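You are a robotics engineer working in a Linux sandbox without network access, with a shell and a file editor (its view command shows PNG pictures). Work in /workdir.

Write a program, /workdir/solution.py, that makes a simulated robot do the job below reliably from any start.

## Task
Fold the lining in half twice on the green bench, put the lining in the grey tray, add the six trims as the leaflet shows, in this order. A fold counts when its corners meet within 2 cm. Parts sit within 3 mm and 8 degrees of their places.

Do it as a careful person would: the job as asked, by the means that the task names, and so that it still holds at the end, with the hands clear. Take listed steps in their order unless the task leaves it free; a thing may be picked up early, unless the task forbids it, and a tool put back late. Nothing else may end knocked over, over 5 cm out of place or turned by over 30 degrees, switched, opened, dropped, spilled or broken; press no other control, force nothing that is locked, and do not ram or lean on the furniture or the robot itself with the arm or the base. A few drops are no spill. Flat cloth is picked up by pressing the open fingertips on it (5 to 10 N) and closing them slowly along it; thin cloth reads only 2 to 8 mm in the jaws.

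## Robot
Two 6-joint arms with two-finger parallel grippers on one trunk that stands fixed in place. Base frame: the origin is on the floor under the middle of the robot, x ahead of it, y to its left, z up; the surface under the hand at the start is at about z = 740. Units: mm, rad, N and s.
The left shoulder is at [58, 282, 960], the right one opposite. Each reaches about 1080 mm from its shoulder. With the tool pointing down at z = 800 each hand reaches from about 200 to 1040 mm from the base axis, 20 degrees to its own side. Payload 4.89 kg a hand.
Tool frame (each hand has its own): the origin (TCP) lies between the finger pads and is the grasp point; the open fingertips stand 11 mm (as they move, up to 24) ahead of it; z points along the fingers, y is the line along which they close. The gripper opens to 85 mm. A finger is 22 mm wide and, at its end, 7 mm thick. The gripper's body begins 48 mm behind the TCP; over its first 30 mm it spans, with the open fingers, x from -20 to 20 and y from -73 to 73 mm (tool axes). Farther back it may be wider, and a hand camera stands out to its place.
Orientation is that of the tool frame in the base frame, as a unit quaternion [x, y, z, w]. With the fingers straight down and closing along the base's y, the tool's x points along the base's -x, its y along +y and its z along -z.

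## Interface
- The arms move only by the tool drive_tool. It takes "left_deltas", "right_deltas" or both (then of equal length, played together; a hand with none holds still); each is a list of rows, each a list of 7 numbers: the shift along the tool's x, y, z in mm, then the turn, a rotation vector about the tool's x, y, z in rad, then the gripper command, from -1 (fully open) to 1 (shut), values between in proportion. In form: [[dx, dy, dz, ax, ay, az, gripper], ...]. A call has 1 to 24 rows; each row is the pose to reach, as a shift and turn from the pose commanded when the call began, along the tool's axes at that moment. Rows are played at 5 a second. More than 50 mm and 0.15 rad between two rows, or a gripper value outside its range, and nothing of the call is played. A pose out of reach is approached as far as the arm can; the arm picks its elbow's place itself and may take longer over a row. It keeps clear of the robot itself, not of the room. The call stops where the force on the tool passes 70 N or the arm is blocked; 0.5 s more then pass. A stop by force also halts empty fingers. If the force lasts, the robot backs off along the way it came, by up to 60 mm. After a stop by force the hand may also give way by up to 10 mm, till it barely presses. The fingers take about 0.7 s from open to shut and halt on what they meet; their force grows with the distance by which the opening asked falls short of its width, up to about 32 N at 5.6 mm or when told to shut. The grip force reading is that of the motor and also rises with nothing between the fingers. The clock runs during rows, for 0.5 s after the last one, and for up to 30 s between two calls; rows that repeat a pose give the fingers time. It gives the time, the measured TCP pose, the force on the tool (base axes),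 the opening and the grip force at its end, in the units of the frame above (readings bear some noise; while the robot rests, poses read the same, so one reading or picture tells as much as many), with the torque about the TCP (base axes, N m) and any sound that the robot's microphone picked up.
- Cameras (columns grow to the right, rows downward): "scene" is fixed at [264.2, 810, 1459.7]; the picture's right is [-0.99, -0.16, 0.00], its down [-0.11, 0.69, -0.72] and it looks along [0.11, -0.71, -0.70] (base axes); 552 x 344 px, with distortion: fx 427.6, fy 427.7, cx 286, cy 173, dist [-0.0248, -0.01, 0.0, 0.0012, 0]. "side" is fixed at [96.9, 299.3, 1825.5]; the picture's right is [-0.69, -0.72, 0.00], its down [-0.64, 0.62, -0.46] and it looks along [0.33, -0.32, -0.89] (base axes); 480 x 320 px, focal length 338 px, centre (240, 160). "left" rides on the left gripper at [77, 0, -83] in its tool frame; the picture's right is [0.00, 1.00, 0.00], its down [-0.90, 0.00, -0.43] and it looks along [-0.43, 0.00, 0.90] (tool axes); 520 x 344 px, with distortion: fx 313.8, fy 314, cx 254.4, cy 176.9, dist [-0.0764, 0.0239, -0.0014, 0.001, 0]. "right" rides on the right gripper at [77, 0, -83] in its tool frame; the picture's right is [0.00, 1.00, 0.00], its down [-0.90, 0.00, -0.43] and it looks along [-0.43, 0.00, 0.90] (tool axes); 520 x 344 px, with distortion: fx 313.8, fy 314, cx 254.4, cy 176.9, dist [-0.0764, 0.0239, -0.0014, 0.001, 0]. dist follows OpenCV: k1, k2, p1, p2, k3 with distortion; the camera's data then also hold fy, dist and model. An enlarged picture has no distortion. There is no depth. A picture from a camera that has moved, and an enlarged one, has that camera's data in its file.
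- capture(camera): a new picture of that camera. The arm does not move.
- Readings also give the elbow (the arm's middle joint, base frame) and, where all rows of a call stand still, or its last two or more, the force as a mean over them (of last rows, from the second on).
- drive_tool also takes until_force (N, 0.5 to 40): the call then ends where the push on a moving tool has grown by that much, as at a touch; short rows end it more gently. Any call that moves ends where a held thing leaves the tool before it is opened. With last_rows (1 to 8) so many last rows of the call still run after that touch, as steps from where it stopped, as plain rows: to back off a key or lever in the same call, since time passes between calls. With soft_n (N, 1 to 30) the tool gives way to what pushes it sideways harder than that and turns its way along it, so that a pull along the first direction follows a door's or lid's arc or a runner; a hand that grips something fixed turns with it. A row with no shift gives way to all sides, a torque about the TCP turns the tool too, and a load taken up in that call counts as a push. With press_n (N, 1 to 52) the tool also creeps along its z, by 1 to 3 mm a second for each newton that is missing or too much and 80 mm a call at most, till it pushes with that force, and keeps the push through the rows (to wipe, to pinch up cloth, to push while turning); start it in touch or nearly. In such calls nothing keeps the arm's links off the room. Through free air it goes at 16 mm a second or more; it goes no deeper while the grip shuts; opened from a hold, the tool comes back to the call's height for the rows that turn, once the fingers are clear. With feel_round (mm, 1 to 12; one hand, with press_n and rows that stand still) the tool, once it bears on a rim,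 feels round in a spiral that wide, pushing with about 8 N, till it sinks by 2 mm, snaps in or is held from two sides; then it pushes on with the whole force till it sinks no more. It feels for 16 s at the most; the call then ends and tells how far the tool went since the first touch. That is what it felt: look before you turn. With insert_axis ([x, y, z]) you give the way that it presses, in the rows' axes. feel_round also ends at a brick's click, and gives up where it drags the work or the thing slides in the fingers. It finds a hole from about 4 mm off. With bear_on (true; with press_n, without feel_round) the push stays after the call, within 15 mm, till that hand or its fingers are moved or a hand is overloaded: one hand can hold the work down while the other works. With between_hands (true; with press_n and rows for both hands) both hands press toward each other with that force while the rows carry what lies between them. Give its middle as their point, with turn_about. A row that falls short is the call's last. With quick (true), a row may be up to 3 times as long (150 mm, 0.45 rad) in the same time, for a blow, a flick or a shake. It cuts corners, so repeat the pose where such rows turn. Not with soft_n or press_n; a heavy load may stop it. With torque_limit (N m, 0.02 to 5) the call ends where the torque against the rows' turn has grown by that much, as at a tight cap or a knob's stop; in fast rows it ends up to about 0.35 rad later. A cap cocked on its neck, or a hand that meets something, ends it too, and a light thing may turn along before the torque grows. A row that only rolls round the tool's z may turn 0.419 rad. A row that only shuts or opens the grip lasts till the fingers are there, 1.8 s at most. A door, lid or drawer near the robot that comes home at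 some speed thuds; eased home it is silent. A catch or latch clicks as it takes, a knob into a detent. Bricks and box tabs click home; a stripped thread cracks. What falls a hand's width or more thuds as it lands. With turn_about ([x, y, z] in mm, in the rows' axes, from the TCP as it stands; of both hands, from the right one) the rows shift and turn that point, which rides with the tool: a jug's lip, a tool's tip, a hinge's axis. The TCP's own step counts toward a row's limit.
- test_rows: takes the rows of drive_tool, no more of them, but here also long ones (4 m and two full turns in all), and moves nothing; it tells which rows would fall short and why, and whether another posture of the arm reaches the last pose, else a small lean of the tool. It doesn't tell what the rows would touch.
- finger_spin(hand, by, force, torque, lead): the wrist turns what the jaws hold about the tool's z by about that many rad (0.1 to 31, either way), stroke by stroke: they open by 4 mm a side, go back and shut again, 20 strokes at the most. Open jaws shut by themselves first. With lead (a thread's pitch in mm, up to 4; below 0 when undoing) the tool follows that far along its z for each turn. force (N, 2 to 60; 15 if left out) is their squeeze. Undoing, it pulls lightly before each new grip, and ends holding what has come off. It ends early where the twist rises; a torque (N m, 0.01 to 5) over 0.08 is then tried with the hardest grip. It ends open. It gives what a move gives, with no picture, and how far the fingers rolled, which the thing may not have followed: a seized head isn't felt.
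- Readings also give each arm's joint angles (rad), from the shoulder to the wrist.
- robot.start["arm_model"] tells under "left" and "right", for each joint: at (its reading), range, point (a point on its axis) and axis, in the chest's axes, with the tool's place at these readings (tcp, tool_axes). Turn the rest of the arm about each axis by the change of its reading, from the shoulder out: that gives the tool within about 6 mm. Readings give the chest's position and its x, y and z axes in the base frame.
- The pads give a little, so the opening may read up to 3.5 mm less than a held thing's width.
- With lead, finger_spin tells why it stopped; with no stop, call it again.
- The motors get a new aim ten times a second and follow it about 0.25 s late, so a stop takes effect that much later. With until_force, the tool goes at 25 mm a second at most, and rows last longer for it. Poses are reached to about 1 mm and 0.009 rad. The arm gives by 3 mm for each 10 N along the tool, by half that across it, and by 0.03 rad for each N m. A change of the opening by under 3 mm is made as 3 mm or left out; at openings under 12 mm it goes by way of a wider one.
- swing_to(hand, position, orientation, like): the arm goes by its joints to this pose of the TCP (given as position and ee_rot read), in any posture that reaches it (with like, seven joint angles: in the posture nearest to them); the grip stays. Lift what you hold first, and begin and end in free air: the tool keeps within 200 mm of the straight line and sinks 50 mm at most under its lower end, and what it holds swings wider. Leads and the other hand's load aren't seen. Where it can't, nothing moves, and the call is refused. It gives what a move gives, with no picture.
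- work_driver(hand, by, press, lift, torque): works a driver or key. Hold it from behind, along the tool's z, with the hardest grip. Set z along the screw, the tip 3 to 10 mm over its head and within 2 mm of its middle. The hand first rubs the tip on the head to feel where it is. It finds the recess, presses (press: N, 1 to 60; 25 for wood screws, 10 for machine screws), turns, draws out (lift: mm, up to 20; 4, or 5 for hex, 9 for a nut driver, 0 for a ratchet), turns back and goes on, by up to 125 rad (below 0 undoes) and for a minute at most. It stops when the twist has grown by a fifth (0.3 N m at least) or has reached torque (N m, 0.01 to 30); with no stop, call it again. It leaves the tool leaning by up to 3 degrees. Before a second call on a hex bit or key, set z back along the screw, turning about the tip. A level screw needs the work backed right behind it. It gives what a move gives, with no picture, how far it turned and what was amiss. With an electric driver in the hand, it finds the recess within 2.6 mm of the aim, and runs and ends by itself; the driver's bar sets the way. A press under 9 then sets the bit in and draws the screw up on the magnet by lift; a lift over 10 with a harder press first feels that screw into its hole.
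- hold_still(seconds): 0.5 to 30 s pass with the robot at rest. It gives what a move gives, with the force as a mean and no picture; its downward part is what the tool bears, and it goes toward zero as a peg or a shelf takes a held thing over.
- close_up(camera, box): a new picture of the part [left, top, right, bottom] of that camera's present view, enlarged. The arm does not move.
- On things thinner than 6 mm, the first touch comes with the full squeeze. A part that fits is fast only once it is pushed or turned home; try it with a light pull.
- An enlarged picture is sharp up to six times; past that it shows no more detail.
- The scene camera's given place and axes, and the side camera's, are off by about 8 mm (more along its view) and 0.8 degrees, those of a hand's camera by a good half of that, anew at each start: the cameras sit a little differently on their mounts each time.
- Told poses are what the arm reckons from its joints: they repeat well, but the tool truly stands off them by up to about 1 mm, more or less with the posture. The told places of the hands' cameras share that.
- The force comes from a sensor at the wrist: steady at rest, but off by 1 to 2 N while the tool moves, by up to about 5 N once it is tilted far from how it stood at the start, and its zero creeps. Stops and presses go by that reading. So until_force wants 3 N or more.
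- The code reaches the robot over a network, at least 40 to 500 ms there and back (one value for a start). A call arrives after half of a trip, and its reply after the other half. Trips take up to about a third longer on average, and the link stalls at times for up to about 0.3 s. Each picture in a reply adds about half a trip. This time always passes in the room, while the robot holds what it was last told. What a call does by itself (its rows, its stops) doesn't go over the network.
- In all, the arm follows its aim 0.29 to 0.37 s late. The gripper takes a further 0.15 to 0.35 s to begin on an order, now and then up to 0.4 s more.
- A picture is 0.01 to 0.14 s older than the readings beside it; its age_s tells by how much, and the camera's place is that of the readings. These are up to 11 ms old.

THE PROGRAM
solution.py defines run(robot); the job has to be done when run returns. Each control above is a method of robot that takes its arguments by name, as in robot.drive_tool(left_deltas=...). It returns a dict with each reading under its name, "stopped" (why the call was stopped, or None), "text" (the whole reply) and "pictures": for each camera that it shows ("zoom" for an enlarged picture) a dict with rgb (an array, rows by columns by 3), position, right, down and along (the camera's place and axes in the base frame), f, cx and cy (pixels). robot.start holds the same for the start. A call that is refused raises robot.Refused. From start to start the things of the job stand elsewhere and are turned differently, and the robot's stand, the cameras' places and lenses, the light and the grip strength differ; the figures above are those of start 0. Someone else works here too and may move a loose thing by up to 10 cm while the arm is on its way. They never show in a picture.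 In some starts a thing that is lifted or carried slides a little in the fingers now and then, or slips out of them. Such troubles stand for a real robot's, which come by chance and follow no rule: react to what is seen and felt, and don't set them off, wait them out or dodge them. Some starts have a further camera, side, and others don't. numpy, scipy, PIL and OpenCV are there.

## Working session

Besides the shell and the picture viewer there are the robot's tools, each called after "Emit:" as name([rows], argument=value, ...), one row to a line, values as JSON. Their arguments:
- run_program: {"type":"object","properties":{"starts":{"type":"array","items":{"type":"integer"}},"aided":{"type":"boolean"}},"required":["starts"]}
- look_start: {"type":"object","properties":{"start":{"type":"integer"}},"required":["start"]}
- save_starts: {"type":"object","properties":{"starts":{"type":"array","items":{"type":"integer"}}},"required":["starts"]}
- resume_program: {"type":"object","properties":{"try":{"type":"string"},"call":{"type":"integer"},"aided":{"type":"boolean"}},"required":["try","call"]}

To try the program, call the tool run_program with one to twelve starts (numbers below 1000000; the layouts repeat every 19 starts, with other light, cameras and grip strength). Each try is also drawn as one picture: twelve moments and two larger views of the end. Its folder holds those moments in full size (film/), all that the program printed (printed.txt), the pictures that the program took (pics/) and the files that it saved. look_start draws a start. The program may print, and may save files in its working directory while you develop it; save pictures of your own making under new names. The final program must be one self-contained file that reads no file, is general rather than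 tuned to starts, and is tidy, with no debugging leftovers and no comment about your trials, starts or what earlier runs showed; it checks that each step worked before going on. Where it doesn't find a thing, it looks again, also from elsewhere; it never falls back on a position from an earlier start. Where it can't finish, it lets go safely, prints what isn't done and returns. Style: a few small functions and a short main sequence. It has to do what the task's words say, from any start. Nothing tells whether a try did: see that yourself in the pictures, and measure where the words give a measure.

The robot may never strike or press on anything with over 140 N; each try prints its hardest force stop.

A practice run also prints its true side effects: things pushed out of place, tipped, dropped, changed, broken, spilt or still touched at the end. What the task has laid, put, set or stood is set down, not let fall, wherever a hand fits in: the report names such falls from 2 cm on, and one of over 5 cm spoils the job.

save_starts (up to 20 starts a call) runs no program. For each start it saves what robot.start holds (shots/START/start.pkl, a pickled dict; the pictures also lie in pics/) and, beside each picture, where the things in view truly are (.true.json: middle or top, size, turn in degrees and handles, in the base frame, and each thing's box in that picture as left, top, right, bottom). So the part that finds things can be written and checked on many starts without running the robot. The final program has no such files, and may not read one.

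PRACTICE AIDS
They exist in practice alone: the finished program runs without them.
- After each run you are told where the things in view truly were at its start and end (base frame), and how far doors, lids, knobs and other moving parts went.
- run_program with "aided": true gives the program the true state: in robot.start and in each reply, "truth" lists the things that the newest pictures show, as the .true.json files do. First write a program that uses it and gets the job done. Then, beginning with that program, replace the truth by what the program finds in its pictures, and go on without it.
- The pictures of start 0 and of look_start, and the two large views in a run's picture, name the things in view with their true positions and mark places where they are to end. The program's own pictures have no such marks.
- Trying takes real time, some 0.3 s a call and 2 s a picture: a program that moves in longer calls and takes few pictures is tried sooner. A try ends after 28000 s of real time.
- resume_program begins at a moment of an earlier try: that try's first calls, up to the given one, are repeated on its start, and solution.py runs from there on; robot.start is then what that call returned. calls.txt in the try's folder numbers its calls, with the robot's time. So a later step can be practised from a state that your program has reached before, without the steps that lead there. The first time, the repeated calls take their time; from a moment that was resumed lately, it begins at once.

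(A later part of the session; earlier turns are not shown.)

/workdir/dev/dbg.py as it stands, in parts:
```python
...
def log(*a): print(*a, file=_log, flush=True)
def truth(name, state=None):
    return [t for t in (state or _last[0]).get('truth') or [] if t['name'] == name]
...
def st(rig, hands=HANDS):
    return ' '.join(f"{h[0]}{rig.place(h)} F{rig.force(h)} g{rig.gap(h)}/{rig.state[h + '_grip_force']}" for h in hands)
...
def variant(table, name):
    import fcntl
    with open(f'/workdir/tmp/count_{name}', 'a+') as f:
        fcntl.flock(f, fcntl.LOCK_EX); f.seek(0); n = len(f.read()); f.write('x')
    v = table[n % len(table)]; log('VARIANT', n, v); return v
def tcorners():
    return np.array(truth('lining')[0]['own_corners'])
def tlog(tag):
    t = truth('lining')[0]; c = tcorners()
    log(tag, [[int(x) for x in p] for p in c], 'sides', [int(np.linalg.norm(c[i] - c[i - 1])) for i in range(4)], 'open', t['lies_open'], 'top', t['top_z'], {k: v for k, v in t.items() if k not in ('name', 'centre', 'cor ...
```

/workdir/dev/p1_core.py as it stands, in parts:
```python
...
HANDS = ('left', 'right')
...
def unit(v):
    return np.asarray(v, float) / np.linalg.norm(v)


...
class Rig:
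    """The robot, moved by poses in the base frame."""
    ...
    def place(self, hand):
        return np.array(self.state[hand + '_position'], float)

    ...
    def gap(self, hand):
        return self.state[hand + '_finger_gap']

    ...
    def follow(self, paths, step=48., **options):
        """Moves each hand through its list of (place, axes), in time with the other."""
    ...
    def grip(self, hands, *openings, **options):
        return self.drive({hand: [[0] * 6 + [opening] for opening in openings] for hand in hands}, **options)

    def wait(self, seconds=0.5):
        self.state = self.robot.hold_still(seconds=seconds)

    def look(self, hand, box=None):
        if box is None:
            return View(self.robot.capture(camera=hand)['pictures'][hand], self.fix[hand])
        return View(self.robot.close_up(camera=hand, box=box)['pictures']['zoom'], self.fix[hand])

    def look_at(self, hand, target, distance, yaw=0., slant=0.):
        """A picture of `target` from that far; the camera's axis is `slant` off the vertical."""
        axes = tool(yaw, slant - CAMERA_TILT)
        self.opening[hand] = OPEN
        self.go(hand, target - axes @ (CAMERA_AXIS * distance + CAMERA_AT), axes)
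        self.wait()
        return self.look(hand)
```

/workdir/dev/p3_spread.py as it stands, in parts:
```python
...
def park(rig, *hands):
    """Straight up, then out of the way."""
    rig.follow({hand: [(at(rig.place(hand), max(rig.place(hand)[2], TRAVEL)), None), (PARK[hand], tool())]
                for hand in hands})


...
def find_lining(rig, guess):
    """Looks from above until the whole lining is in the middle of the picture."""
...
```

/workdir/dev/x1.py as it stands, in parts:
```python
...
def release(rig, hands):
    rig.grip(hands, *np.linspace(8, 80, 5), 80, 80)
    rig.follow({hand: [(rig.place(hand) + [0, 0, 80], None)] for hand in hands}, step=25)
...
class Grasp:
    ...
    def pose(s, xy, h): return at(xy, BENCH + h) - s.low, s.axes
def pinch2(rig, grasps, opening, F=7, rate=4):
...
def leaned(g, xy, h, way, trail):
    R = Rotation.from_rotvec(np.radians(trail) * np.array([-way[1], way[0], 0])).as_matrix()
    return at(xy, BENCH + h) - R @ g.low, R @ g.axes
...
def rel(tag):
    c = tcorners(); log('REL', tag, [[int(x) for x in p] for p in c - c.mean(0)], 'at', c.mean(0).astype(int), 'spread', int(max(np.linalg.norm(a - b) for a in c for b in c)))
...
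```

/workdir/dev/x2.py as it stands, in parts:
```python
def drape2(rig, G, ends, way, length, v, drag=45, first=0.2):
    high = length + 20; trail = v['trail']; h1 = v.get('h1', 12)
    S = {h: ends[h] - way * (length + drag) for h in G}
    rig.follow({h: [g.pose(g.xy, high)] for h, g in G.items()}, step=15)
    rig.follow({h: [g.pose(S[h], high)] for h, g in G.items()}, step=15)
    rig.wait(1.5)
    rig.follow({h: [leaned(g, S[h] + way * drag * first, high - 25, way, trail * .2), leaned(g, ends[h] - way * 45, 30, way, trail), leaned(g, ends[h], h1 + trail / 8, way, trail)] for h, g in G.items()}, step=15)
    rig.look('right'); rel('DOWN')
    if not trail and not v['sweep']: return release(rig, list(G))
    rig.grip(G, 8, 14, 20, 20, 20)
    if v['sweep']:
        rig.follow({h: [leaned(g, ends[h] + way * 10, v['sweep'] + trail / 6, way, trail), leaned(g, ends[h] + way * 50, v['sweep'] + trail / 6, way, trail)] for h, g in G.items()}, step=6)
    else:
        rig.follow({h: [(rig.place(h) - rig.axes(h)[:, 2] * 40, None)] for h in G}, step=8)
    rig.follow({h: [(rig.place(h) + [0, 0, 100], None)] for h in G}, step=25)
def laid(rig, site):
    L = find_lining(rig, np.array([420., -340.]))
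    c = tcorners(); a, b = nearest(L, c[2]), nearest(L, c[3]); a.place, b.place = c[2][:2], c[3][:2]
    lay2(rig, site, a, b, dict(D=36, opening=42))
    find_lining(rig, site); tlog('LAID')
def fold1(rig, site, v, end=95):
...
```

View /workdir/tmp/a.png

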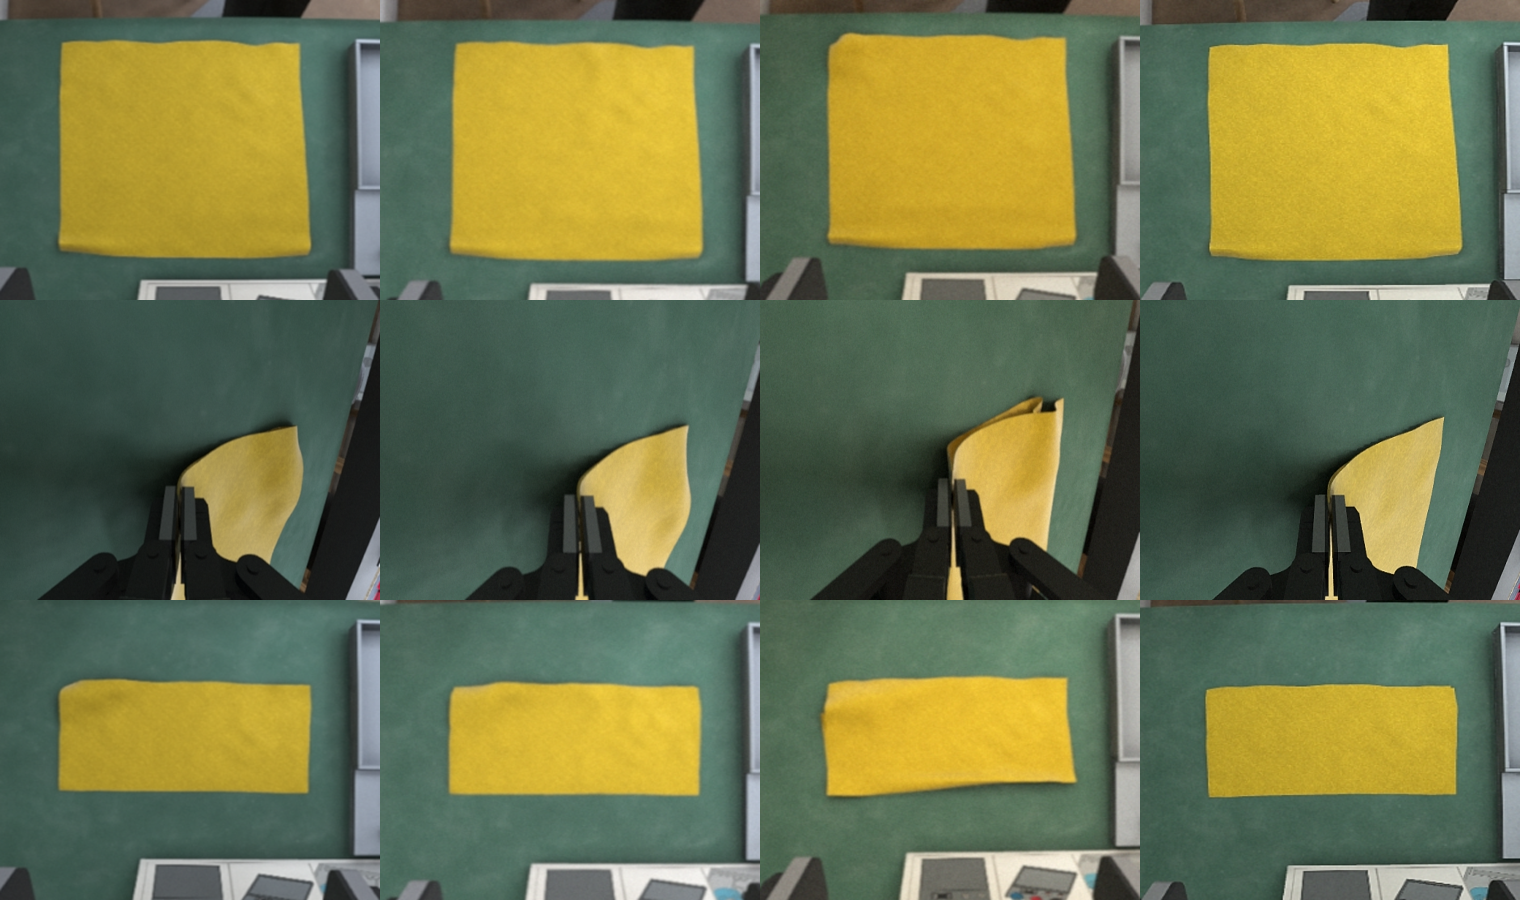

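```bash
cd /workdir
cat >> dev/x2.py <<'E'
def lens():
    c = tcorners(); return np.array([np.linalg.norm(c[0] - c[1]), np.linalg.norm(c[2] - c[3])])
def iron(rig):
    c = tcorners()[:, :2]; e = unit(c[2] - c[3]); back = np.array([-e[1], e[0]])
    G = {'left': Grasp(c[2] - e * 40 + back * 17, e), 'right': Grasp(c[3] + e * 40 + back * 17, e)}
    rig.opening.update({h: 55 for h in HANDS})
    rig.follow({h: [g.pose(g.xy, 300), g.pose(g.xy, 40)] for h, g in G.items()})
    rig.follow({h: [g.pose(g.xy, 3)] for h, g in G.items()}, step=6)
    rig.grip(G, *[55] * 6, press_n=5)
    rig.follow({h: [g.pose(g.xy, 60), g.pose(g.xy + (e * 170 if h == 'left' else e * 115), 100)] for h, g in G.items()})
    g = G['right']; rig.follow({'right': [g.pose(g.xy + e * 115, 30), g.pose(g.xy + e * 115, 3)]}, step=10)
    rig.grip(['right'], *[55] * 6, press_n=5)
    rig.follow({'right': [g.pose(g.xy + e * 115, 60)]})
def sweep(rig, G, ends, way, h=7, run=50):
    rig.grip(G, 8, 14, 20, 20, 20)
    rig.follow({k: [g.pose(ends[k] + way * 10, h), g.pose(ends[k] + way * run, h)] for k, g in G.items()}, step=6)
    rig.follow({k: [(rig.place(k) + [0, 0, 100], None)] for k in G}, step=25)
def look_tray(rig):
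    park(rig, 'right'); rig.look_at('left', np.array([400., 170, 746]), 400)
E
sed -i "s/^    rig.wait(1.5)\n    rig.follow({h: \[leaned/XX/" dev/x2.py
python3 - <<'E'
s=open('/workdir/dev/x2.py').read()
s=s.replace("""    rig.wait(1.5)
    rig.follow({h: [leaned(g, S[h]""","""    if v.get('stretch'):
        out = unit(rig.place('left') - rig.place('right')); w0 = np.linalg.norm(rig.place('left') - rig.place('right'))
        rig.follow({h: [(rig.place(h) + out * s * 10, None)] for h, s in (('left', 1), ('right', -1))}, step=2, until_force=3)
        more = np.linalg.norm(rig.place('left') - rig.place('right')) - w0; log('REL stretch', more, st(rig))
        for h, s in (('left', 1), ('right', -1)):
            S[h] = S[h] + out[:2] * s * (more / 2 - 1); ends[h] = ends[h] + out[:2] * s * (more / 2 - 1)
    rig.wait(1.5)
    rig.look('right'); rig.look('left'); rel('HANG')
    rig.follow({h: [leaned(g, S[h]""")
open('/workdir/dev/x2.py','w').write(s)
E
cat > dev/e19.py <<'E'

TABLE = [dict(F=10, op=48, e=18, k=k, stretch=s, trail=0, sweep=7, iron=i, drag=d, sp=sp) for k in (9, 17) for s in (0, 1) for i, d, sp in ((1, 60, 24), (0, 110, 28), (1, 110, 32))]
def run(robot):
    v = variant(TABLE, 'e19')
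    rig = Rig(robot); park(rig, *HANDS)
    site = np.array([415., -164.])
    laid(rig, site)
    if v['iron']: iron(rig); find_lining(rig, site); tlog('IRONED')
    L = fold1(rig, site, dict(trail=35, sweep=0), end=80)
    c = tcorners()[:, :2]; l, r = (c[1] + c[2]) / 2, (c[0] + c[3]) / 2
    across = unit(l - r); way = np.array([across[1], -across[0]]); m = (l + r) / 2
    m = m + way * max(((c[2] + c[3]) / 2 - m) @ way, ((c[0] + c[1]) / 2 - m) @ way)
    o = L.outline[np.abs((L.outline - m) @ across) < 15]; far = ((o - m) @ way).max()
    G = {'right': Grasp(m + way * v['e'], across, -way * 15), 'left': Grasp(m + way * (far - v['k']), across, way * 20)}
    rig.follow({h: [g.pose(g.xy, 300)] for h, g in G.items()})
    l0 = lens()
    ok = pinch2(rig, G, v['op'], v['F']); gaps = rig.gap('left'), rig.gap('right')
    rig.follow({h: [g.pose(g.xy, 40)] for h, g in G.items()}, step=15)
    rig.look('right', [130, 90, 390, 262]); rig.look('left', [130, 90, 390, 262]); l2 = lens()
    log('REL try', 'gaps', gaps, 'up', (l0 - l2).astype(int))
    drape2(rig, G, {h: g.xy + across * 90 - way * 10 for h, g in G.items()}, across, 135, v, drag=v['drag'], first=.4)
    L = find_lining(rig, site + [0, 30]); rel('FOLD2'); log('REL top', truth('lining')[0]['top_z']); rig.look('right', [150, 20, 370, 200])
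    spine = L.outline[np.abs((L.outline - L.centre) @ way) < 15]; spine = spine[(spine - L.centre) @ across > 0].mean(0)
    sp = v['sp']; opening = sp + 10
    g = Grasp(spine - across * (sp - opening / 2), -across, shift=1)
    if not pinch2(rig, {'right': g}, opening, 7): release(rig, ['right']); return
    rig.look('right', [130, 90, 390, 262]); rel('PINCHED'); log('REL gap', rig.gap('right'))
    p = rig.place('right')[:2]
    rig.follow({'right': [g.pose(p + [-5, 15], 30), g.pose([365, 25], 55), g.pose([360, 120], 55), g.pose([360, 190], 40), g.pose([360, 225], 18)]}, step=12)
    rig.look('right'); rel('DRAGGED')
    sweep(rig, {'right': g}, {'right': np.array([360., 225])}, np.array([0, 1.]), 13, 40)
    look_tray(rig); rel('TRAY')
E
dev/mk x1 x2 e19
```

```text
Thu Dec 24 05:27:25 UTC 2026
```

Emit:
run_program(starts=[0,19,38,57,76,95,114,133,152,171,190,209], aided=true)

```text
start 0: the program ran to its end; ended at 207 s after 98 calls; force stops 0; side effects: none; picture: runs/024_start0/film.png
truly, at the start (base frame, mm): lining middle [407.0, -355.0, 753.0], its own corners [[380.0, -401.0, 741.0], [317.0, -346.0, 741.0], [361.0, -203.0, 741.0], [522.0, -417.0, 741.0]], 38% lying open; green bench top [620.0, 125.0, 740.0], turned 90.0 degrees; grey tray top [360.0, 170.0, 746.0], turned -90.0 degrees; small webbing roll middle [540.0, 433.0, 761.0], turned -9.0 degrees; small thread cone middle [466.0, 446.0, 788.0], turned -84.0 degrees; zip tape roll middle [418.0, 368.0, 764.0], turned -84.0 degrees; wound bobbin middle [406.0, 421.0, 755.0], turned 35.0 degrees; wound bobbin middle [357.0, 361.0, 755.0], turned -50.0 degrees; strap buckle middle [247.0, 392.0, 755.0], turned 75.0 degrees; tray leaflet middle [690.0, -10.0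, 873.0], turned -90.0 degrees; grey tray middle [420.0, 170.0, 774.0], turned -90.0 degrees; trims board middle [400.0, 401.0, 747.0], turned -84.0 degrees; roll of pouch cloth middle [854.0, -400.0, 782.0], turned -180.0 degrees
truly, at the end (base frame, mm): lining middle [365.0, 150.0, 749.0], its own corners [[286.0, 83.0, 747.0], [293.0, 80.0, 747.0], [299.0, 65.0, 747.0], [320.0, 52.0, 750.0]], 28% lying open; green bench top [620.0, 125.0, 740.0], turned 90.0 degrees; grey tray top [360.0, 170.0, 746.0], turned -90.0 degrees; small webbing roll middle [540.0, 433.0, 761.0], turned -9.0 degrees; small thread cone middle [466.0, 446.0, 788.0], turned -84.0 degrees; zip tape roll middle [418.0, 368.0, 764.0], turned -84.0 degrees; wound bobbin middle [406.0, 421.0, 755.0], turned 35.0 degrees; wound bobbin middle [357.0, 361.0, 755.0], turned -50.0 degrees; strap buckle middle [247.0, 392.0, 755.0], turned 75.0 degrees; grey tray middle [420.0, 170.0, 774.0], turned -90.0 degrees; tray leaflet middle [690.0, -10.0, 873.0], turned -90.0 degrees; trims board middle [400.0, 401.0, 747.0], turned -84.0 degrees

start 19: the program ran to its end; ended at 228 s after 98 calls; force stops 0; side effects: none; picture: runs/024_start19/film.png
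truly, at the start (base frame, mm): lining middle [407.0, -355.0, 753.0], its own corners [[380.0, -401.0, 741.0], [317.0, -346.0, 741.0], [362.0, -203.0, 741.0], [522.0, -416.0, 741.0]], 38% lying open; green bench top [620.0, 125.0, 740.0], turned 90.0 degrees; grey tray top [360.0, 170.0, 746.0], turned -90.0 degrees; small webbing roll middle [540.0, 433.0, 761.0], turned -9.0 degrees; small thread cone middle [465.0, 446.0, 788.0], turned -84.0 degrees; zip tape roll middle [418.0, 368.0, 764.0], turned -84.0 degrees; wound bobbin middle [406.0, 421.0, 755.0], turned 35.0 degrees; wound bobbin middle [357.0, 361.0, 755.0], turned -50.0 degrees; strap buckle middle [247.0, 392.0, 755.0], turned 75.0 degrees; tray leaflet middle [690.0, -10.0, 873.0], turned -90.0 degrees; trims board middle [399.0, 401.0, 747.0], turned -84.0 degrees; grey tray middle [420.0, 170.0, 774.0], turned -90.0 degrees; roll of pouch cloth middle [854.0, -400.0, 782.0], turned -180.0 degrees
truly, at the end (base frame, mm): lining middle [373.0, 154.0, 754.0], its own corners [[264.0, 121.0, 748.0], [260.0, 121.0, 747.0], [381.0, 41.0, 777.0], [415.0, 50.0, 786.0]], 32% lying open; green bench top [620.0, 125.0, 740.0], turned 90.0 degrees; grey tray top [360.0, 170.0, 746.0], turned -90.0 degrees; small webbing roll middle [540.0, 433.0, 761.0], turned -9.0 degrees; small thread cone middle [465.0, 446.0, 788.0], turned -84.0 degrees; zip tape roll middle [418.0, 368.0, 764.0], turned -84.0 degrees; wound bobbin middle [406.0, 421.0, 755.0], turned 35.0 degrees; wound bobbin middle [357.0, 361.0, 755.0], turned -50.0 degrees; strap buckle middle [247.0, 392.0, 755.0], turned 75.0 degrees; grey tray middle [420.0, 170.0, 774.0], turned -90.0 degrees; trims board middle [399.0, 401.0, 747.0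], turned -84.0 degrees; tray leaflet middle [690.0, -10.0, 873.0], turned -90.0 degrees

start 38: the program ran to its end; ended at 192 s after 85 calls; force stops 0; side effects: none; picture: runs/024_start38/film.png
truly, at the start (base frame, mm): lining middle [407.0, -355.0, 753.0], its own corners [[380.0, -401.0, 741.0], [317.0, -346.0, 741.0], [361.0, -203.0, 741.0], [522.0, -417.0, 741.0]], 38% lying open; green bench top [620.0, 125.0, 740.0], turned 90.0 degrees; grey tray top [360.0, 170.0, 746.0], turned -90.0 degrees; small webbing roll middle [540.0, 433.0, 761.0], turned -9.0 degrees; small thread cone middle [466.0, 446.0, 788.0], turned -84.0 degrees; zip tape roll middle [418.0, 368.0, 764.0], turned -84.0 degrees; wound bobbin middle [406.0, 421.0, 755.0], turned 35.0 degrees; wound bobbin middle [357.0, 361.0, 755.0], turned -50.0 degrees; strap buckle middle [247.0, 392.0, 755.0], turned 75.0 degrees; grey tray middle [420.0, 170.0, 774.0], turned -90.0 degrees; tray leaflet middle [690.0, -10.0, 873.0], turned -90.0 degrees; trims board middle [400.0, 401.0, 747.0], turned -84.0 degrees
truly, at the end (base frame, mm): lining middle [420.0, -113.0, 743.0], its own corners [[355.0, -188.0, 742.0], [349.0, -189.0, 741.0], [360.0, -200.0, 741.0], [375.0, -206.0, 744.0]], 26% lying open; green bench top [620.0, 125.0, 740.0], turned 90.0 degrees; grey tray top [342.0, 388.0, 746.0], turned -101.0 degrees; small webbing roll middle [559.0, 562.0, 761.0], turned -25.0 degrees; small thread cone middle [490.0, 595.0, 788.0], turned -102.0 degrees; zip tape roll middle [423.0, 535.0, 764.0], turned -101.0 degrees; wound bobbin middle [427.0, 589.0, 755.0], turned 18.0 degrees; wound bobbin middle [364.0, 545.0, 755.0], turned -66.0 degrees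; strap buckle middle [267.0, 608.0, 755.0], turned 58.0 degrees; grey tray middle [401.0, 377.0, 774.0], turned -101.0 degrees; tray leaflet middle [690.0, -10.0, 873.0], turned -90.0 degrees

start 57: the program ran to its end; ended at 209 s after 98 calls; force stops 0; side effects: none; picture: runs/024_start57/film.png
truly, at the start (base frame, mm): lining middle [407.0, -355.0, 753.0], its own corners [[380.0, -401.0, 741.0], [317.0, -346.0, 741.0], [361.0, -203.0, 741.0], [522.0, -417.0, 741.0]], 38% lying open; green bench top [620.0, 125.0, 740.0], turned 90.0 degrees; grey tray top [360.0, 170.0, 746.0], turned -90.0 degrees; small webbing roll middle [540.0, 433.0, 761.0], turned -9.0 degrees; small thread cone middle [466.0, 446.0, 788.0], turned -84.0 degrees; zip tape roll middle [418.0, 368.0, 764.0], turned -84.0 degrees; wound bobbin middle [406.0, 421.0, 755.0], turned 35.0 degrees; wound bobbin middle [357.0, 361.0, 755.0], turned -50.0 degrees; strap buckle middle [247.0, 392.0, 755.0], turned 75.0 degrees; grey tray middle [420.0, 170.0, 774.0], turned -90.0 degrees; tray leaflet middle [690.0, -10.0, 873.0], turned -90.0 degrees; trims board middle [400.0, 401.0, 747.0], turned -84.0 degrees; roll of pouch cloth middle [854.0, -400.0, 782.0], turned -180.0 degrees
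truly, at the end (base frame, mm): lining middle [370.0, 160.0, 751.0], its own corners [[261.0, 174.0, 761.0], [307.0, 75.0, 747.0], [324.0, 52.0, 747.0], [341.0, 51.0, 754.0]], 33% lying open; green bench top [620.0, 125.0, 740.0], turned 90.0 degrees; grey tray top [360.0, 170.0, 746.0], turned -90.0 degrees; small webbing roll middle [540.0, 433.0, 761.0], turned -9.0 degrees; small thread cone middle [466.0, 446.0, 788.0], turned -84.0 degrees; zip tape roll middle [418.0, 368.0, 764.0], turned -84.0 degrees; wound bobbin middle [406.0, 421.0, 755.0], turned 35.0 degrees; wound bobbin middle [357.0, 361.0, 755.0], turned -50.0 degrees; strap buckle middle [247.0, 392.0, 755.0], turned 75.0 degrees; grey tray middle [420.0, 170.0, 774.0], turned -90.0 degrees; trims board middle [400.0, 401.0, 747.0], turned -84.0 degrees; tray leaflet middle [690.0, -10.0, 873.0], turned -90.0 degrees

start 76: the program ran to its end; ended at 195 s after 84 calls; force stops 0; side effects: none; picture: runs/024_start76/film.png
truly, at the start (base frame, mm): lining middle [407.0, -355.0, 753.0], its own corners [[380.0, -401.0, 741.0], [317.0, -346.0, 741.0], [361.0, -203.0, 741.0], [522.0, -417.0, 741.0]], 38% lying open; green bench top [620.0, 125.0, 740.0], turned 90.0 degrees; grey tray top [360.0, 170.0, 746.0], turned -90.0 degrees; small webbing roll middle [540.0, 433.0, 761.0], turned -9.0 degrees; small thread cone middle [466.0, 446.0, 788.0], turned -84.0 degrees; zip tape roll middle [418.0, 368.0, 764.0], turned -84.0 degrees; wound bobbin middle [406.0, 421.0, 755.0], turned 35.0 degrees; wound bobbin middle [357.0, 361.0, 755.0], turned -50.0 degrees; strap buckle middle [247.0, 392.0, 755.0], turned 75.0 degrees; tray leaflet middle [690.0, -10.0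, 873.0], turned -90.0 degrees; grey tray middle [420.0, 170.0, 774.0], turned -90.0 degrees; trims board middle [400.0, 401.0, 747.0], turned -84.0 degrees; roll of pouch cloth middle [854.0, -400.0, 782.0], turned -180.0 degrees
truly, at the end (base frame, mm): lining middle [371.0, 132.0, 753.0], its own corners [[261.0, 100.0, 760.0], [265.0, 94.0, 747.0], [381.0, 24.0, 750.0], [415.0, 13.0, 775.0]], 34% lying open; green bench top [620.0, 125.0, 740.0], turned 90.0 degrees; grey tray top [360.0, 170.0, 746.0], turned -90.0 degrees; small webbing roll middle [540.0, 433.0, 761.0], turned -9.0 degrees; small thread cone middle [466.0, 446.0, 788.0], turned -84.0 degrees; zip tape roll middle [418.0, 368.0, 764.0], turned -84.0 degrees; wound bobbin middle [406.0, 421.0, 755.0], turned 35.0 degrees; wound bobbin middle [357.0, 361.0, 755.0], turned -50.0 degrees; strap buckle middle [247.0, 392.0, 755.0], turned 75.0 degrees; grey tray middle [420.0, 170.0, 774.0], turned -90.0 degrees; tray leaflet middle [690.0, -10.0, 873.0], turned -90.0 degrees; trims board middle [400.0, 401.0, 747.0], turned -84.0 degrees

start 95: the program ran to its end; ended at 247 s after 97 calls; force stops 0; side effects: none; picture: runs/024_start95/film.png
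truly, at the start (base frame, mm): lining middle [407.0, -355.0, 753.0], its own corners [[380.0, -401.0, 741.0], [317.0, -346.0, 741.0], [361.0, -203.0, 741.0], [522.0, -417.0, 741.0]], 38% lying open; green bench top [620.0, 125.0, 740.0], turned 90.0 degrees; grey tray top [360.0, 170.0, 746.0], turned -90.0 degrees; small webbing roll middle [540.0, 433.0, 761.0], turned -9.0 degrees; small thread cone middle [466.0, 446.0, 788.0], turned -84.0 degrees; zip tape roll middle [418.0, 368.0, 764.0], turned -84.0 degrees; wound bobbin middle [406.0, 421.0, 755.0], turned 35.0 degrees; wound bobbin middle [357.0, 361.0, 755.0], turned -50.0 degrees; strap buckle middle [247.0, 392.0, 755.0], turned 75.0 degrees; tray leaflet middle [690.0, -10.0, 873.0], turned -90.0 degrees; grey tray middle [420.0, 170.0, 774.0], turned -90.0 degrees; trims board middle [400.0, 401.0, 747.0], turned -84.0 degrees
truly, at the end (base frame, mm): lining middle [368.0, 151.0, 749.0], its own corners [[275.0, 92.0, 747.0], [303.0, 80.0, 747.0], [301.0, 76.0, 748.0], [296.0, 70.0, 750.0]], 29% lying open; green bench top [620.0, 125.0, 740.0], turned 90.0 degrees; grey tray top [360.0, 170.0, 746.0], turned -90.0 degrees; small webbing roll middle [540.0, 433.0, 761.0], turned -9.0 degrees; small thread cone middle [466.0, 446.0, 788.0], turned -84.0 degrees; zip tape roll middle [418.0, 368.0, 764.0], turned -84.0 degrees; wound bobbin middle [406.0, 421.0, 755.0], turned 35.0 degrees; wound bobbin middle [357.0, 361.0, 755.0], turned -50.0 degrees; strap buckle middle [247.0, 392.0, 755.0], turned 75.0 degrees; grey tray middle [420.0, 170.0, 774.0], turned -90.0 degrees; trims board middle [400.0, 401.0, 747.0], turned -84.0 degrees; tray leaflet middle [690.0, -10.0, 873.0], turned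 -90.0 degrees

start 114: the program ran to its end; ended at 225 s after 100 calls; force stops 0; side effects: none; picture: runs/024_start114/film.png
truly, at the start (base frame, mm): lining middle [407.0, -355.0, 753.0], its own corners [[380.0, -401.0, 741.0], [317.0, -346.0, 741.0], [361.0, -203.0, 741.0], [522.0, -417.0, 741.0]], 38% lying open; green bench top [620.0, 125.0, 740.0], turned 90.0 degrees; grey tray top [360.0, 170.0, 746.0], turned -90.0 degrees; small webbing roll middle [540.0, 433.0, 761.0], turned -9.0 degrees; small thread cone middle [466.0, 446.0, 788.0], turned -84.0 degrees; zip tape roll middle [418.0, 368.0, 764.0], turned -84.0 degrees; wound bobbin middle [406.0, 421.0, 755.0], turned 35.0 degrees; wound bobbin middle [357.0, 361.0, 755.0], turned -50.0 degrees; strap buckle middle [247.0, 392.0, 755.0], turned 75.0 degrees; tray leaflet middle [690.0, -10.0, 873.0], turned -90.0 degrees; grey tray middle [420.0, 170.0, 774.0], turned -90.0 degrees; trims board middle [400.0, 401.0, 747.0], turned -84.0 degrees; roll of pouch cloth middle [854.0, -400.0, 782.0], turned -180.0 degrees
truly, at the end (base frame, mm): lining middle [353.0, 106.0, 757.0], its own corners [[251.0, 239.0, 777.0], [261.0, 158.0, 760.0], [344.0, 42.0, 741.0], [319.0, -28.0, 741.0]], 43% lying open; green bench top [620.0, 125.0, 740.0], turned 90.0 degrees; grey tray top [360.0, 170.0, 746.0], turned -90.0 degrees; small webbing roll middle [540.0, 433.0, 761.0], turned -9.0 degrees; small thread cone middle [466.0, 446.0, 788.0], turned -84.0 degrees; zip tape roll middle [418.0, 368.0, 764.0], turned -84.0 degrees; wound bobbin middle [406.0, 421.0, 755.0], turned 35.0 degrees; wound bobbin middle [357.0, 361.0, 755.0], turned -50.0 degrees; strap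 buckle middle [247.0, 392.0, 755.0], turned 75.0 degrees; grey tray middle [420.0, 170.0, 774.0], turned -90.0 degrees; tray leaflet middle [690.0, -10.0, 873.0], turned -90.0 degrees; trims board middle [400.0, 401.0, 747.0], turned -84.0 degrees

start 133: the program ran to its end; ended at 196 s after 85 calls; force stops 0; side effects: none; picture: runs/024_start133/film.png
truly, at the start (base frame, mm): lining middle [407.0, -355.0, 753.0], its own corners [[380.0, -401.0, 741.0], [317.0, -346.0, 741.0], [361.0, -203.0, 741.0], [522.0, -417.0, 741.0]], 38% lying open; green bench top [620.0, 125.0, 740.0], turned 90.0 degrees; grey tray top [360.0, 170.0, 746.0], turned -90.0 degrees; small webbing roll middle [540.0, 433.0, 761.0], turned -9.0 degrees; small thread cone middle [466.0, 446.0, 788.0], turned -84.0 degrees; zip tape roll middle [418.0, 368.0, 764.0], turned -84.0 degrees; wound bobbin middle [406.0, 421.0, 755.0], turned 35.0 degrees; wound bobbin middle [357.0, 361.0, 755.0], turned -50.0 degrees; strap buckle middle [247.0, 392.0, 755.0], turned 75.0 degrees; tray leaflet middle [690.0, -10.0, 873.0], turned -90.0 degrees; grey tray middle [420.0, 170.0, 774.0], turned -90.0 degrees; trims board middle [400.0, 401.0, 747.0], turned -84.0 degrees
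truly, at the end (base frame, mm): lining middle [360.0, 173.0, 750.0], its own corners [[271.0, 140.0, 747.0], [290.0, 89.0, 747.0], [296.0, 76.0, 747.0], [314.0, 88.0, 755.0]], 30% lying open; green bench top [620.0, 125.0, 740.0], turned 90.0 degrees; grey tray top [360.0, 170.0, 746.0], turned -90.0 degrees; small webbing roll middle [540.0, 433.0, 761.0], turned -9.0 degrees; small thread cone middle [466.0, 446.0, 788.0], turned -84.0 degrees; zip tape roll middle [418.0, 368.0, 764.0], turned -84.0 degrees; wound bobbin middle [406.0, 421.0, 755.0], turned 35.0 degrees; wound bobbin middle [357.0, 361.0, 755.0], turned -50.0 degrees; strap buckle middle [247.0, 392.0, 755.0], turned 75.0 degrees; grey tray middle [420.0, 170.0, 774.0], turned -90.0 degrees; tray leaflet middle [690.0, -10.0, 873.0], turned -90.0 degrees; trims board middle [400.0, 401.0, 747.0], turned -84.0 degrees

start 152: the program ran to its end; ended at 191 s after 89 calls; force stops 0; side effects: none; picture: runs/024_start152/film.png
truly, at the start (base frame, mm): lining middle [407.0, -355.0, 753.0], its own corners [[380.0, -401.0, 741.0], [317.0, -346.0, 741.0], [361.0, -203.0, 741.0], [522.0, -417.0, 741.0]], 38% lying open; green bench top [620.0, 125.0, 740.0], turned 90.0 degrees; grey tray top [360.0, 170.0, 746.0], turned -90.0 degrees; small webbing roll middle [540.0, 433.0, 761.0], turned -9.0 degrees; small thread cone middle [466.0, 446.0, 788.0], turned -84.0 degrees; zip tape roll middle [418.0, 368.0, 764.0], turned -84.0 degrees; wound bobbin middle [406.0, 421.0, 755.0], turned 35.0 degrees; wound bobbin middle [357.0, 361.0, 755.0], turned -50.0 degrees; strap buckle middle [247.0, 392.0, 755.0], turned 75.0 degrees; tray leaflet middle [690.0, -10.0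, 873.0], turned -90.0 degrees; trims board middle [400.0, 401.0, 747.0], turned -84.0 degrees; grey tray middle [420.0, 170.0, 774.0], turned -90.0 degrees
truly, at the end (base frame, mm): lining middle [382.0, -155.0, 745.0], its own corners [[291.0, -205.0, 748.0], [300.0, -181.0, 741.0], [295.0, -207.0, 741.0], [299.0, -217.0, 744.0]], 26% lying open; green bench top [620.0, 125.0, 740.0], turned 90.0 degrees; grey tray top [360.0, 170.0, 746.0], turned -90.0 degrees; small webbing roll middle [540.0, 433.0, 761.0], turned -9.0 degrees; small thread cone middle [466.0, 446.0, 788.0], turned -84.0 degrees; zip tape roll middle [418.0, 368.0, 764.0], turned -84.0 degrees; wound bobbin middle [406.0, 421.0, 755.0], turned 35.0 degrees; wound bobbin middle [357.0, 361.0, 755.0], turned -50.0 degrees; strap buckle middle [247.0, 392.0, 755.0], turned 75.0 degrees; grey tray middle [420.0, 170.0, 774.0], turned -90.0 degrees; tray leaflet middle [690.0, -10.0, 873.0], turned -90.0 degrees; trims board middle [400.0, 401.0, 747.0], turned -84.0 degrees

start 171: the program ran to its end; ended at 209 s after 97 calls; force stops 0; side effects: none; picture: runs/024_start171/film.png
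truly, at the start (base frame, mm): lining middle [407.0, -355.0, 753.0], its own corners [[380.0, -401.0, 741.0], [317.0, -346.0, 741.0], [361.0, -203.0, 741.0], [522.0, -417.0, 741.0]], 38% lying open; green bench top [620.0, 125.0, 740.0], turned 90.0 degrees; grey tray top [360.0, 170.0, 746.0], turned -90.0 degrees; small webbing roll middle [540.0, 433.0, 761.0], turned -9.0 degrees; small thread cone middle [466.0, 446.0, 788.0], turned -84.0 degrees; zip tape roll middle [418.0, 368.0, 764.0], turned -84.0 degrees; wound bobbin middle [406.0, 421.0, 755.0], turned 35.0 degrees; wound bobbin middle [357.0, 361.0, 755.0], turned -50.0 degrees; strap buckle middle [247.0, 392.0, 755.0], turned 75.0 degrees; tray leaflet middle [690.0, -10.0, 873.0], turned -90.0 degrees; trims board middle [400.0, 401.0, 747.0], turned -84.0 degrees; grey tray middle [420.0, 170.0, 774.0], turned -90.0 degrees
truly, at the end (base frame, mm): lining middle [358.0, 160.0, 749.0], its own corners [[294.0, 81.0, 750.0], [288.0, 82.0, 747.0], [288.0, 82.0, 748.0], [294.0, 77.0, 749.0]], 26% lying open; green bench top [620.0, 125.0, 740.0], turned 90.0 degrees; grey tray top [360.0, 170.0, 746.0], turned -90.0 degrees; small webbing roll middle [540.0, 433.0, 761.0], turned -9.0 degrees; small thread cone middle [466.0, 446.0, 788.0], turned -84.0 degrees; zip tape roll middle [418.0, 368.0, 764.0], turned -84.0 degrees; wound bobbin middle [406.0, 421.0, 755.0], turned 35.0 degrees; wound bobbin middle [357.0, 361.0, 755.0], turned -50.0 degrees; strap buckle middle [247.0, 392.0, 755.0], turned 75.0 degrees; grey tray middle [420.0, 170.0, 774.0], turned -90.0 degrees; trims board middle [400.0, 401.0, 747.0], turned -84.0 degrees; tray leaflet middle [690.0, -10.0, 873.0], turned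 -90.0 degrees

start 190: the program ran to its end; ended at 206 s after 88 calls; force stops 0; side effects: none; picture: runs/024_start190/film.png
truly, at the start (base frame, mm): lining middle [407.0, -355.0, 753.0], its own corners [[380.0, -401.0, 741.0], [317.0, -346.0, 741.0], [362.0, -203.0, 741.0], [522.0, -416.0, 741.0]], 38% lying open; green bench top [620.0, 125.0, 740.0], turned 90.0 degrees; grey tray top [360.0, 170.0, 746.0], turned -90.0 degrees; small webbing roll middle [540.0, 433.0, 761.0], turned -9.0 degrees; small thread cone middle [465.0, 446.0, 788.0], turned -84.0 degrees; zip tape roll middle [418.0, 368.0, 764.0], turned -84.0 degrees; wound bobbin middle [406.0, 421.0, 755.0], turned 35.0 degrees; wound bobbin middle [357.0, 361.0, 755.0], turned -50.0 degrees; strap buckle middle [247.0, 392.0, 755.0], turned 75.0 degrees; roll of pouch cloth middle [854.0, -400.0, 782.0], turned -180.0 degrees; grey tray middle [420.0, 170.0, 774.0], turned -90.0 degrees; tray leaflet middle [690.0, -10.0, 873.0], turned -90.0 degrees; trims board middle [399.0, 401.0, 747.0], turned -84.0 degrees; roll of pouch cloth middle [969.0, -410.0, 790.0], turned -180.0 degrees
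truly, at the end (base frame, mm): lining middle [427.0, -133.0, 744.0], its own corners [[345.0, -192.0, 741.0], [382.0, -164.0, 740.0], [390.0, -233.0, 741.0], [403.0, -237.0, 753.0]], 30% lying open; green bench top [620.0, 125.0, 740.0], turned 90.0 degrees; grey tray top [360.0, 170.0, 746.0], turned -90.0 degrees; small webbing roll middle [540.0, 433.0, 761.0], turned -9.0 degrees; small thread cone middle [465.0, 446.0, 788.0], turned -84.0 degrees; zip tape roll middle [418.0, 368.0, 764.0], turned -84.0 degrees; wound bobbin middle [406.0, 421.0, 755.0], turned 35.0 degrees; wound bobbin middle [357.0, 361.0, 755.0], turned -50.0 degrees; strap buckle middle [247.0, 392.0, 755.0], turned 75.0 degrees; grey tray middle [420.0, 170.0, 774.0], turned -90.0 degrees; tray leaflet middle [690.0, -10.0, 873.0], turned -90.0 degrees; trims board middle [399.0, 401.0, 747.0], turned -84.0 degrees

start 209: the program ran to its end; ended at 213 s after 85 calls; force stops 0; side effects: none; picture: runs/024_start209/film.png
truly, at the start (base frame, mm): lining middle [407.0, -355.0, 753.0], its own corners [[380.0, -401.0, 741.0], [317.0, -346.0, 741.0], [361.0, -203.0, 741.0], [522.0, -417.0, 741.0]], 38% lying open; green bench top [620.0, 125.0, 740.0], turned 90.0 degrees; grey tray top [360.0, 170.0, 746.0], turned -90.0 degrees; small webbing roll middle [540.0, 433.0, 761.0], turned -9.0 degrees; small thread cone middle [466.0, 446.0, 788.0], turned -84.0 degrees; zip tape roll middle [418.0, 368.0, 764.0], turned -84.0 degrees; wound bobbin middle [406.0, 421.0, 755.0], turned 35.0 degrees; wound bobbin middle [357.0, 361.0, 755.0], turned -50.0 degrees; strap buckle middle [247.0, 392.0, 755.0], turned 75.0 degrees; tray leaflet middle [690.0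, -10.0, 873.0], turned -90.0 degrees; grey tray middle [420.0, 170.0, 774.0], turned -90.0 degrees; trims board middle [400.0, 401.0, 747.0], turned -84.0 degrees; roll of pouch cloth middle [854.0, -400.0, 782.0], turned -180.0 degrees
truly, at the end (base frame, mm): lining middle [370.0, 149.0, 753.0], its own corners [[261.0, 118.0, 752.0], [278.0, 78.0, 747.0], [334.0, 60.0, 766.0], [443.0, 51.0, 761.0]], 34% lying open; green bench top [620.0, 125.0, 740.0], turned 90.0 degrees; grey tray top [360.0, 170.0, 746.0], turned -90.0 degrees; small webbing roll middle [540.0, 433.0, 761.0], turned -9.0 degrees; small thread cone middle [466.0, 446.0, 788.0], turned -84.0 degrees; zip tape roll middle [418.0, 368.0, 764.0], turned -84.0 degrees; wound bobbin middle [406.0, 421.0, 755.0], turned 35.0 degrees; wound bobbin middle [357.0, 361.0, 755.0], turned -50.0 degrees; strap buckle middle [247.0, 392.0, 755.0], turned 75.0 degrees; grey tray middle [420.0, 170.0, 774.0], turned -90.0 degrees; tray leaflet middle [690.0, -10.0, 873.0], turned -90.0 degrees; trims board middle [400.0, 401.0, 747.0], turned -84.0 degrees
```

```bash
cd /workdir; tmp/lg 024 'REL F|REL T|REL try|REL H|REL str|REL P|REL gap' 100 | grep -v 'held thing' | sed "s/at \[.*\] spread/s/; s/REL //; s/, /,/g; s/'//g"
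```

```text
== 024_start0
VARIANT 9 {F: 10,op: 48,e: 18,k: 17,stretch: 1,trail: 0,sweep: 7,iron: 1,dr
HANG [[-1,-158,0],[-2,152,-3],[3,160,1],[0,-154,1]] s 318
F1 bottom-top [2. 5. 0.] [0. 3. 0.] top 748.0
try gaps (2.4,2.4) up [67 62]
stretch -0.3985598125542964 l[ 470.8 -273.6 921. ] g1.9/31.6 r[ 355.9 -273.1 922.8] g2.4/16.0
HANG [[-2,-8,-1],[-11,10,12],[-2,7,0],[15,-10,-11]] s 41
FOLD2 [[-3,-4,0],[-7,21,0],[-1,0,0],[13,-15,0]] s 42
PINCHED [[-3,0,0],[-7,17,0],[-2,-1,0],[13,-16,0]] s 39
gap 1.9
TRAY [[-13,13,0],[-6,10,0],[0,-5,0],[20,-18,2]] s 46
== 024_start114
VARIANT 2 {F: 10,op: 48,e: 18,k: 9,stretch: 0,trail: 0,sweep: 7,iron: 1,dra
HANG [[0,-156,0],[-2,152,-2],[1,158,2],[0,-154,0]] s 315
F1 bottom-top [ 2. 5. -1.] [-1. 3. 0.] top 751.0
try gaps (1.1,1.9) up [57 19]
HANG [[-26,-56,15],[-47,-53,21],[80,195,-22],[-7,-86,-15]] s 
FOLD2 [[-69,38,-1],[-39,6,-1],[91,120,-1],[17,-164,5]] s 294
PINCHED [[-72,42,-1],[-39,7,-1],[92,118,-1],[19,-167,5]] s 29
gap 2.2
TRAY [[-42,136,22],[-32,55,5],[50,-60,-13],[25,-130,-13]] s 277
== 024_start133
VARIANT 10 {F: 10,op: 48,e: 18,k: 17,stretch: 1,trail: 0,sweep: 7,iron: 0,d
HANG [[-1,-157,-1],[0,152,-2],[1,158,2],[-1,-154,0]] s 316
F1 bottom-top [ 3. 6. -1.] [-1. 3. 0.] top 750.0
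try gaps (6.5,3.2) up [52 50]
stretch 6.898551581687258 l[ 472.9 -320.9 921.5] g4.3/3.1 r[ 351.3 -320.9 921.3] g3.2/3.6
HANG [[2,-19,5],[-8,14,1],[-6,10,-6],[11,-5,-1]] s 35
FOLD2 [[-2,8,0],[-7,4,-1],[-2,-7,-1],[13,-6,2]] s 24
PINCHED [[-2,7,0],[-7,6,-1],[-4,-6,-1],[13,-7,1]] s 24
gap 3.2
TRAY [[-21,41,-2],[-2,-9,-2],[3,-22,-2],[21,-10,6]] s 68
== 024_start152
VARIANT 3 {F: 10,op: 48,e: 18,k: 9,stretch: 1,trail: 0,sweep: 7,iron: 1,dra
HANG [[0,-158,-1],[-1,151,-2],[1,159,2],[0,-153,1]] s 318
F1 bottom-top [ 2. 7. -1.] [0. 6. 0.] top 747.0
try gaps (1.5,3.3) up [56 52]
stretch 20.20010392449113 l[ 490.1 -274.3 922.2] g0.0/0.0 r[ 344.8 -273.4 922.1] g2.7/35.6
HANG [[-1,-15,0],[-4,20,5],[2,9,-3],[4,-14,-2]] s 36
FOLD2 [[-10,-3,9],[6,24,-8],[7,-7,-8],[-3,-14,6]] s 42
== 024_start171
VARIANT 6 {F: 10,op: 48,e: 18,k: 17,stretch: 0,trail: 0,sweep: 7,iron: 1,dr
HANG [[3,-156,0],[-5,152,-2],[-2,158,1],[4,-154,1]] s 315
F1 bottom-top [ 2. 5. -1.] [-1. 3. -1.] top 746.0
try gaps (1.6,3.2) up [57 54]
HANG [[3,-13,2],[-6,13,3],[-1,11,-2],[4,-12,-3]] s 28
FOLD2 [[2,-8,0],[-2,13,0],[-2,0,0],[2,-6,0]] s 22
PINCHED [[4,-5,0],[-4,12,0],[-3,0,0],[3,-7,0]] s 20
gap 3.2
TRAY [[3,0,1],[-3,1,-1],[-3,1,0],[3,-3,0]] s 8
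== 024_start19
VARIANT 5 {F: 10,op: 48,e: 18,k: 9,stretch: 1,trail: 0,sweep: 7,iron: 1,dra
HANG [[3,-154,-1],[-6,151,-2],[-1,157,2],[3,-155,0]] s 313
F1 bottom-top [ 1. 4. -1.] [ 1. 2. -1.] top 748.0
try gaps (2.7,2.1) up [56 44]
stretch 17.292779980308183 l[ 481.5 -322.8 921.6] g2.3/6.1 r[ 345.5 -321.5 923. ] g2.1/36.8
HANG [[-61,-17,19],[-61,-18,11],[47,63,-16],[75,-27,-14]] s 1
FOLD2 [[-80,21,-1],[-80,30,-1],[74,16,-1],[85,-67,4]] s 192
PINCHED [[-79,18,-1],[-79,27,-1],[73,19,-1],[86,-64,4]] s 189
gap 2.1
TRAY [[-66,37,-16],[-70,37,-17],[51,-42,12],[85,-33,21]] s 174
== 024_start190
VARIANT 0 {F: 10,op: 48,e: 18,k: 9,stretch: 0,trail: 0,sweep: 7,iron: 1,dra
HANG [[0,-157,0],[0,152,-3],[1,158,2],[0,-153,0]] s 316
F1 bottom-top [ 3. 6. -1.] [0. 4. 0.] top 750.0
try gaps (2.5,1.5) up [46 28]
HANG [[-27,-36,8],[-22,0,7],[19,33,-6],[30,3,-8]] s 85
FOLD2 [[-35,15,-2],[5,42,-2],[8,-25,-2],[22,-31,8]] s 76
== 024_start209
VARIANT 4 {F: 10,op: 48,e: 18,k: 9,stretch: 1,trail: 0,sweep: 7,iron: 0,dra
HANG [[4,-156,-1],[-5,152,-2],[-4,158,2],[5,-153,2]] s 315
F1 bottom-top [ 3. 3. -1.] [ 1. 3. -1.] top 745.0
try gaps (1.9,1.9) up [49 28]
 !call 54 drive_tool [] stopped=None [left hand out of reach,approached as far as the arm can: row
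stretch -1.1857367239061318 l[ 486.1 -317.4 922.2] g1.6/35.5 r[ 357.1 -323.6 921.9] g1.9/36.3
HANG [[-36,-9,1],[-44,-1,6],[6,36,3],[74,-26,-10]] s 121
FOLD2 [[-64,43,-5],[-48,20,-5],[10,-13,8],[102,-50,3]] s 190
PINCHED [[-64,40,-5],[-47,17,-5],[6,-12,6],[106,-44,4]] s 191
gap 1.9
TRAY [[-68,41,-4],[-51,1,-9],[5,-16,9],[114,-25,4]] s 194
== 024_start38
VARIANT 1 {F: 10,op: 48,e: 18,k: 9,stretch: 0,trail: 0,sweep: 7,iron: 0,dra
HANG [[2,-157,0],[-3,152,-2],[-2,158,3],[3,-153,0]] s 316
F1 bottom-top [ 2. 4. -1.] [-2. 4. 0.] top 751.0
try gaps (6.3,1.9) up [51 51]
HANG [[-5,-16,3],[-8,21,7],[2,14,-3],[10,-20,-7]] s 48
FOLD2 [[-3,6,0],[-11,6,-1],[0,-3,-1],[15,-9,1]] s 31
PINCHED [[-5,7,0],[-11,6,-1],[0,-4,-1],[15,-10,2]] s 32
gap 5.2
TRAY [[-4,7,0],[-10,6,-1],[0,-4,-1],[15,-10,2]] s 31
== 024_start57
VARIANT 11 {F: 10,op: 48,e: 18,k: 17,stretch: 1,trail: 0,sweep: 7,iron: 1,d
HANG [[1,-156,-1],[-2,152,-2],[0,158,2],[1,-153,0]] s 315
F1 bottom-top [2. 5. 0.] [ 0. 2. -1.] top 749.0
try gaps (3.1,2.7) up [80 44]
stretch 6.31689807256366 l[ 477.4 -321.8 923.6] g2.0/3.6 r[ 353.1 -321.6 920.4] g2.7/4.7
HANG [[-25,-12,37],[-6,15,2],[8,17,-19],[24,-20,-20]] s 76
FOLD2 [[-31,35,-1],[-1,7,-1],[9,-19,-1],[22,-23,4]] s 80
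PINCHED [[-32,35,-1],[-1,6,-1],[10,-19,-1],[24,-23,5]] s 82
gap 2.0
TRAY [[-47,86,8],[-1,-13,-5],[15,-36,-5],[32,-37,1]] s 146
== 024_start76
VARIANT 7 {F: 10,op: 48,e: 18,k: 17,stretch: 0,trail: 0,sweep: 7,iron: 0,dr
HANG [[0,-156,0],[-2,152,-2],[1,159,3],[2,-154,0]] s 316
F1 bottom-top [ 2. 6. -1.] [-1. 3. -1.] top 747.0
try gaps (2.0,6.0) up [58 39]
HANG [[-65,-43,19],[-53,7,9],[60,71,-14],[57,-35,-13]] s 173
FOLD2 [[-78,26,-1],[-64,35,-1],[43,-2,0],[100,-59,2]] s 198
PINCHED [[-78,26,0],[-64,33,0],[41,-2,0],[101,-57,0]] s 197
gap 5.6
TRAY [[-69,42,2],[-65,36,-11],[50,-33,-8],[84,-44,17]] s 177
== 024_start95
VARIANT 8 {F: 10,op: 48,e: 18,k: 17,stretch: 0,trail: 0,sweep: 7,iron: 1,dr
HANG [[0,-157,0],[-2,152,-3],[3,159,2],[0,-153,0]] s 317
F1 bottom-top [ 2. 6. -1.] [-1. 3. 0.] top 748.0
try gaps (2.9,2.9) up [58 54]
HANG [[-17,-9,11],[8,19,0],[7,13,-4],[2,-24,-7]] s 44
FOLD2 [[-17,3,0],[10,4,0],[7,1,0],[0,-8,1]] s 28
PINCHED [[-17,6,0],[9,3,0],[7,0,0],[1,-9,1]] s 27
gap 4.3
TRAY [[-18,12,-1],[9,0,-1],[7,-3,0],[2,-9,2]] s 30
```

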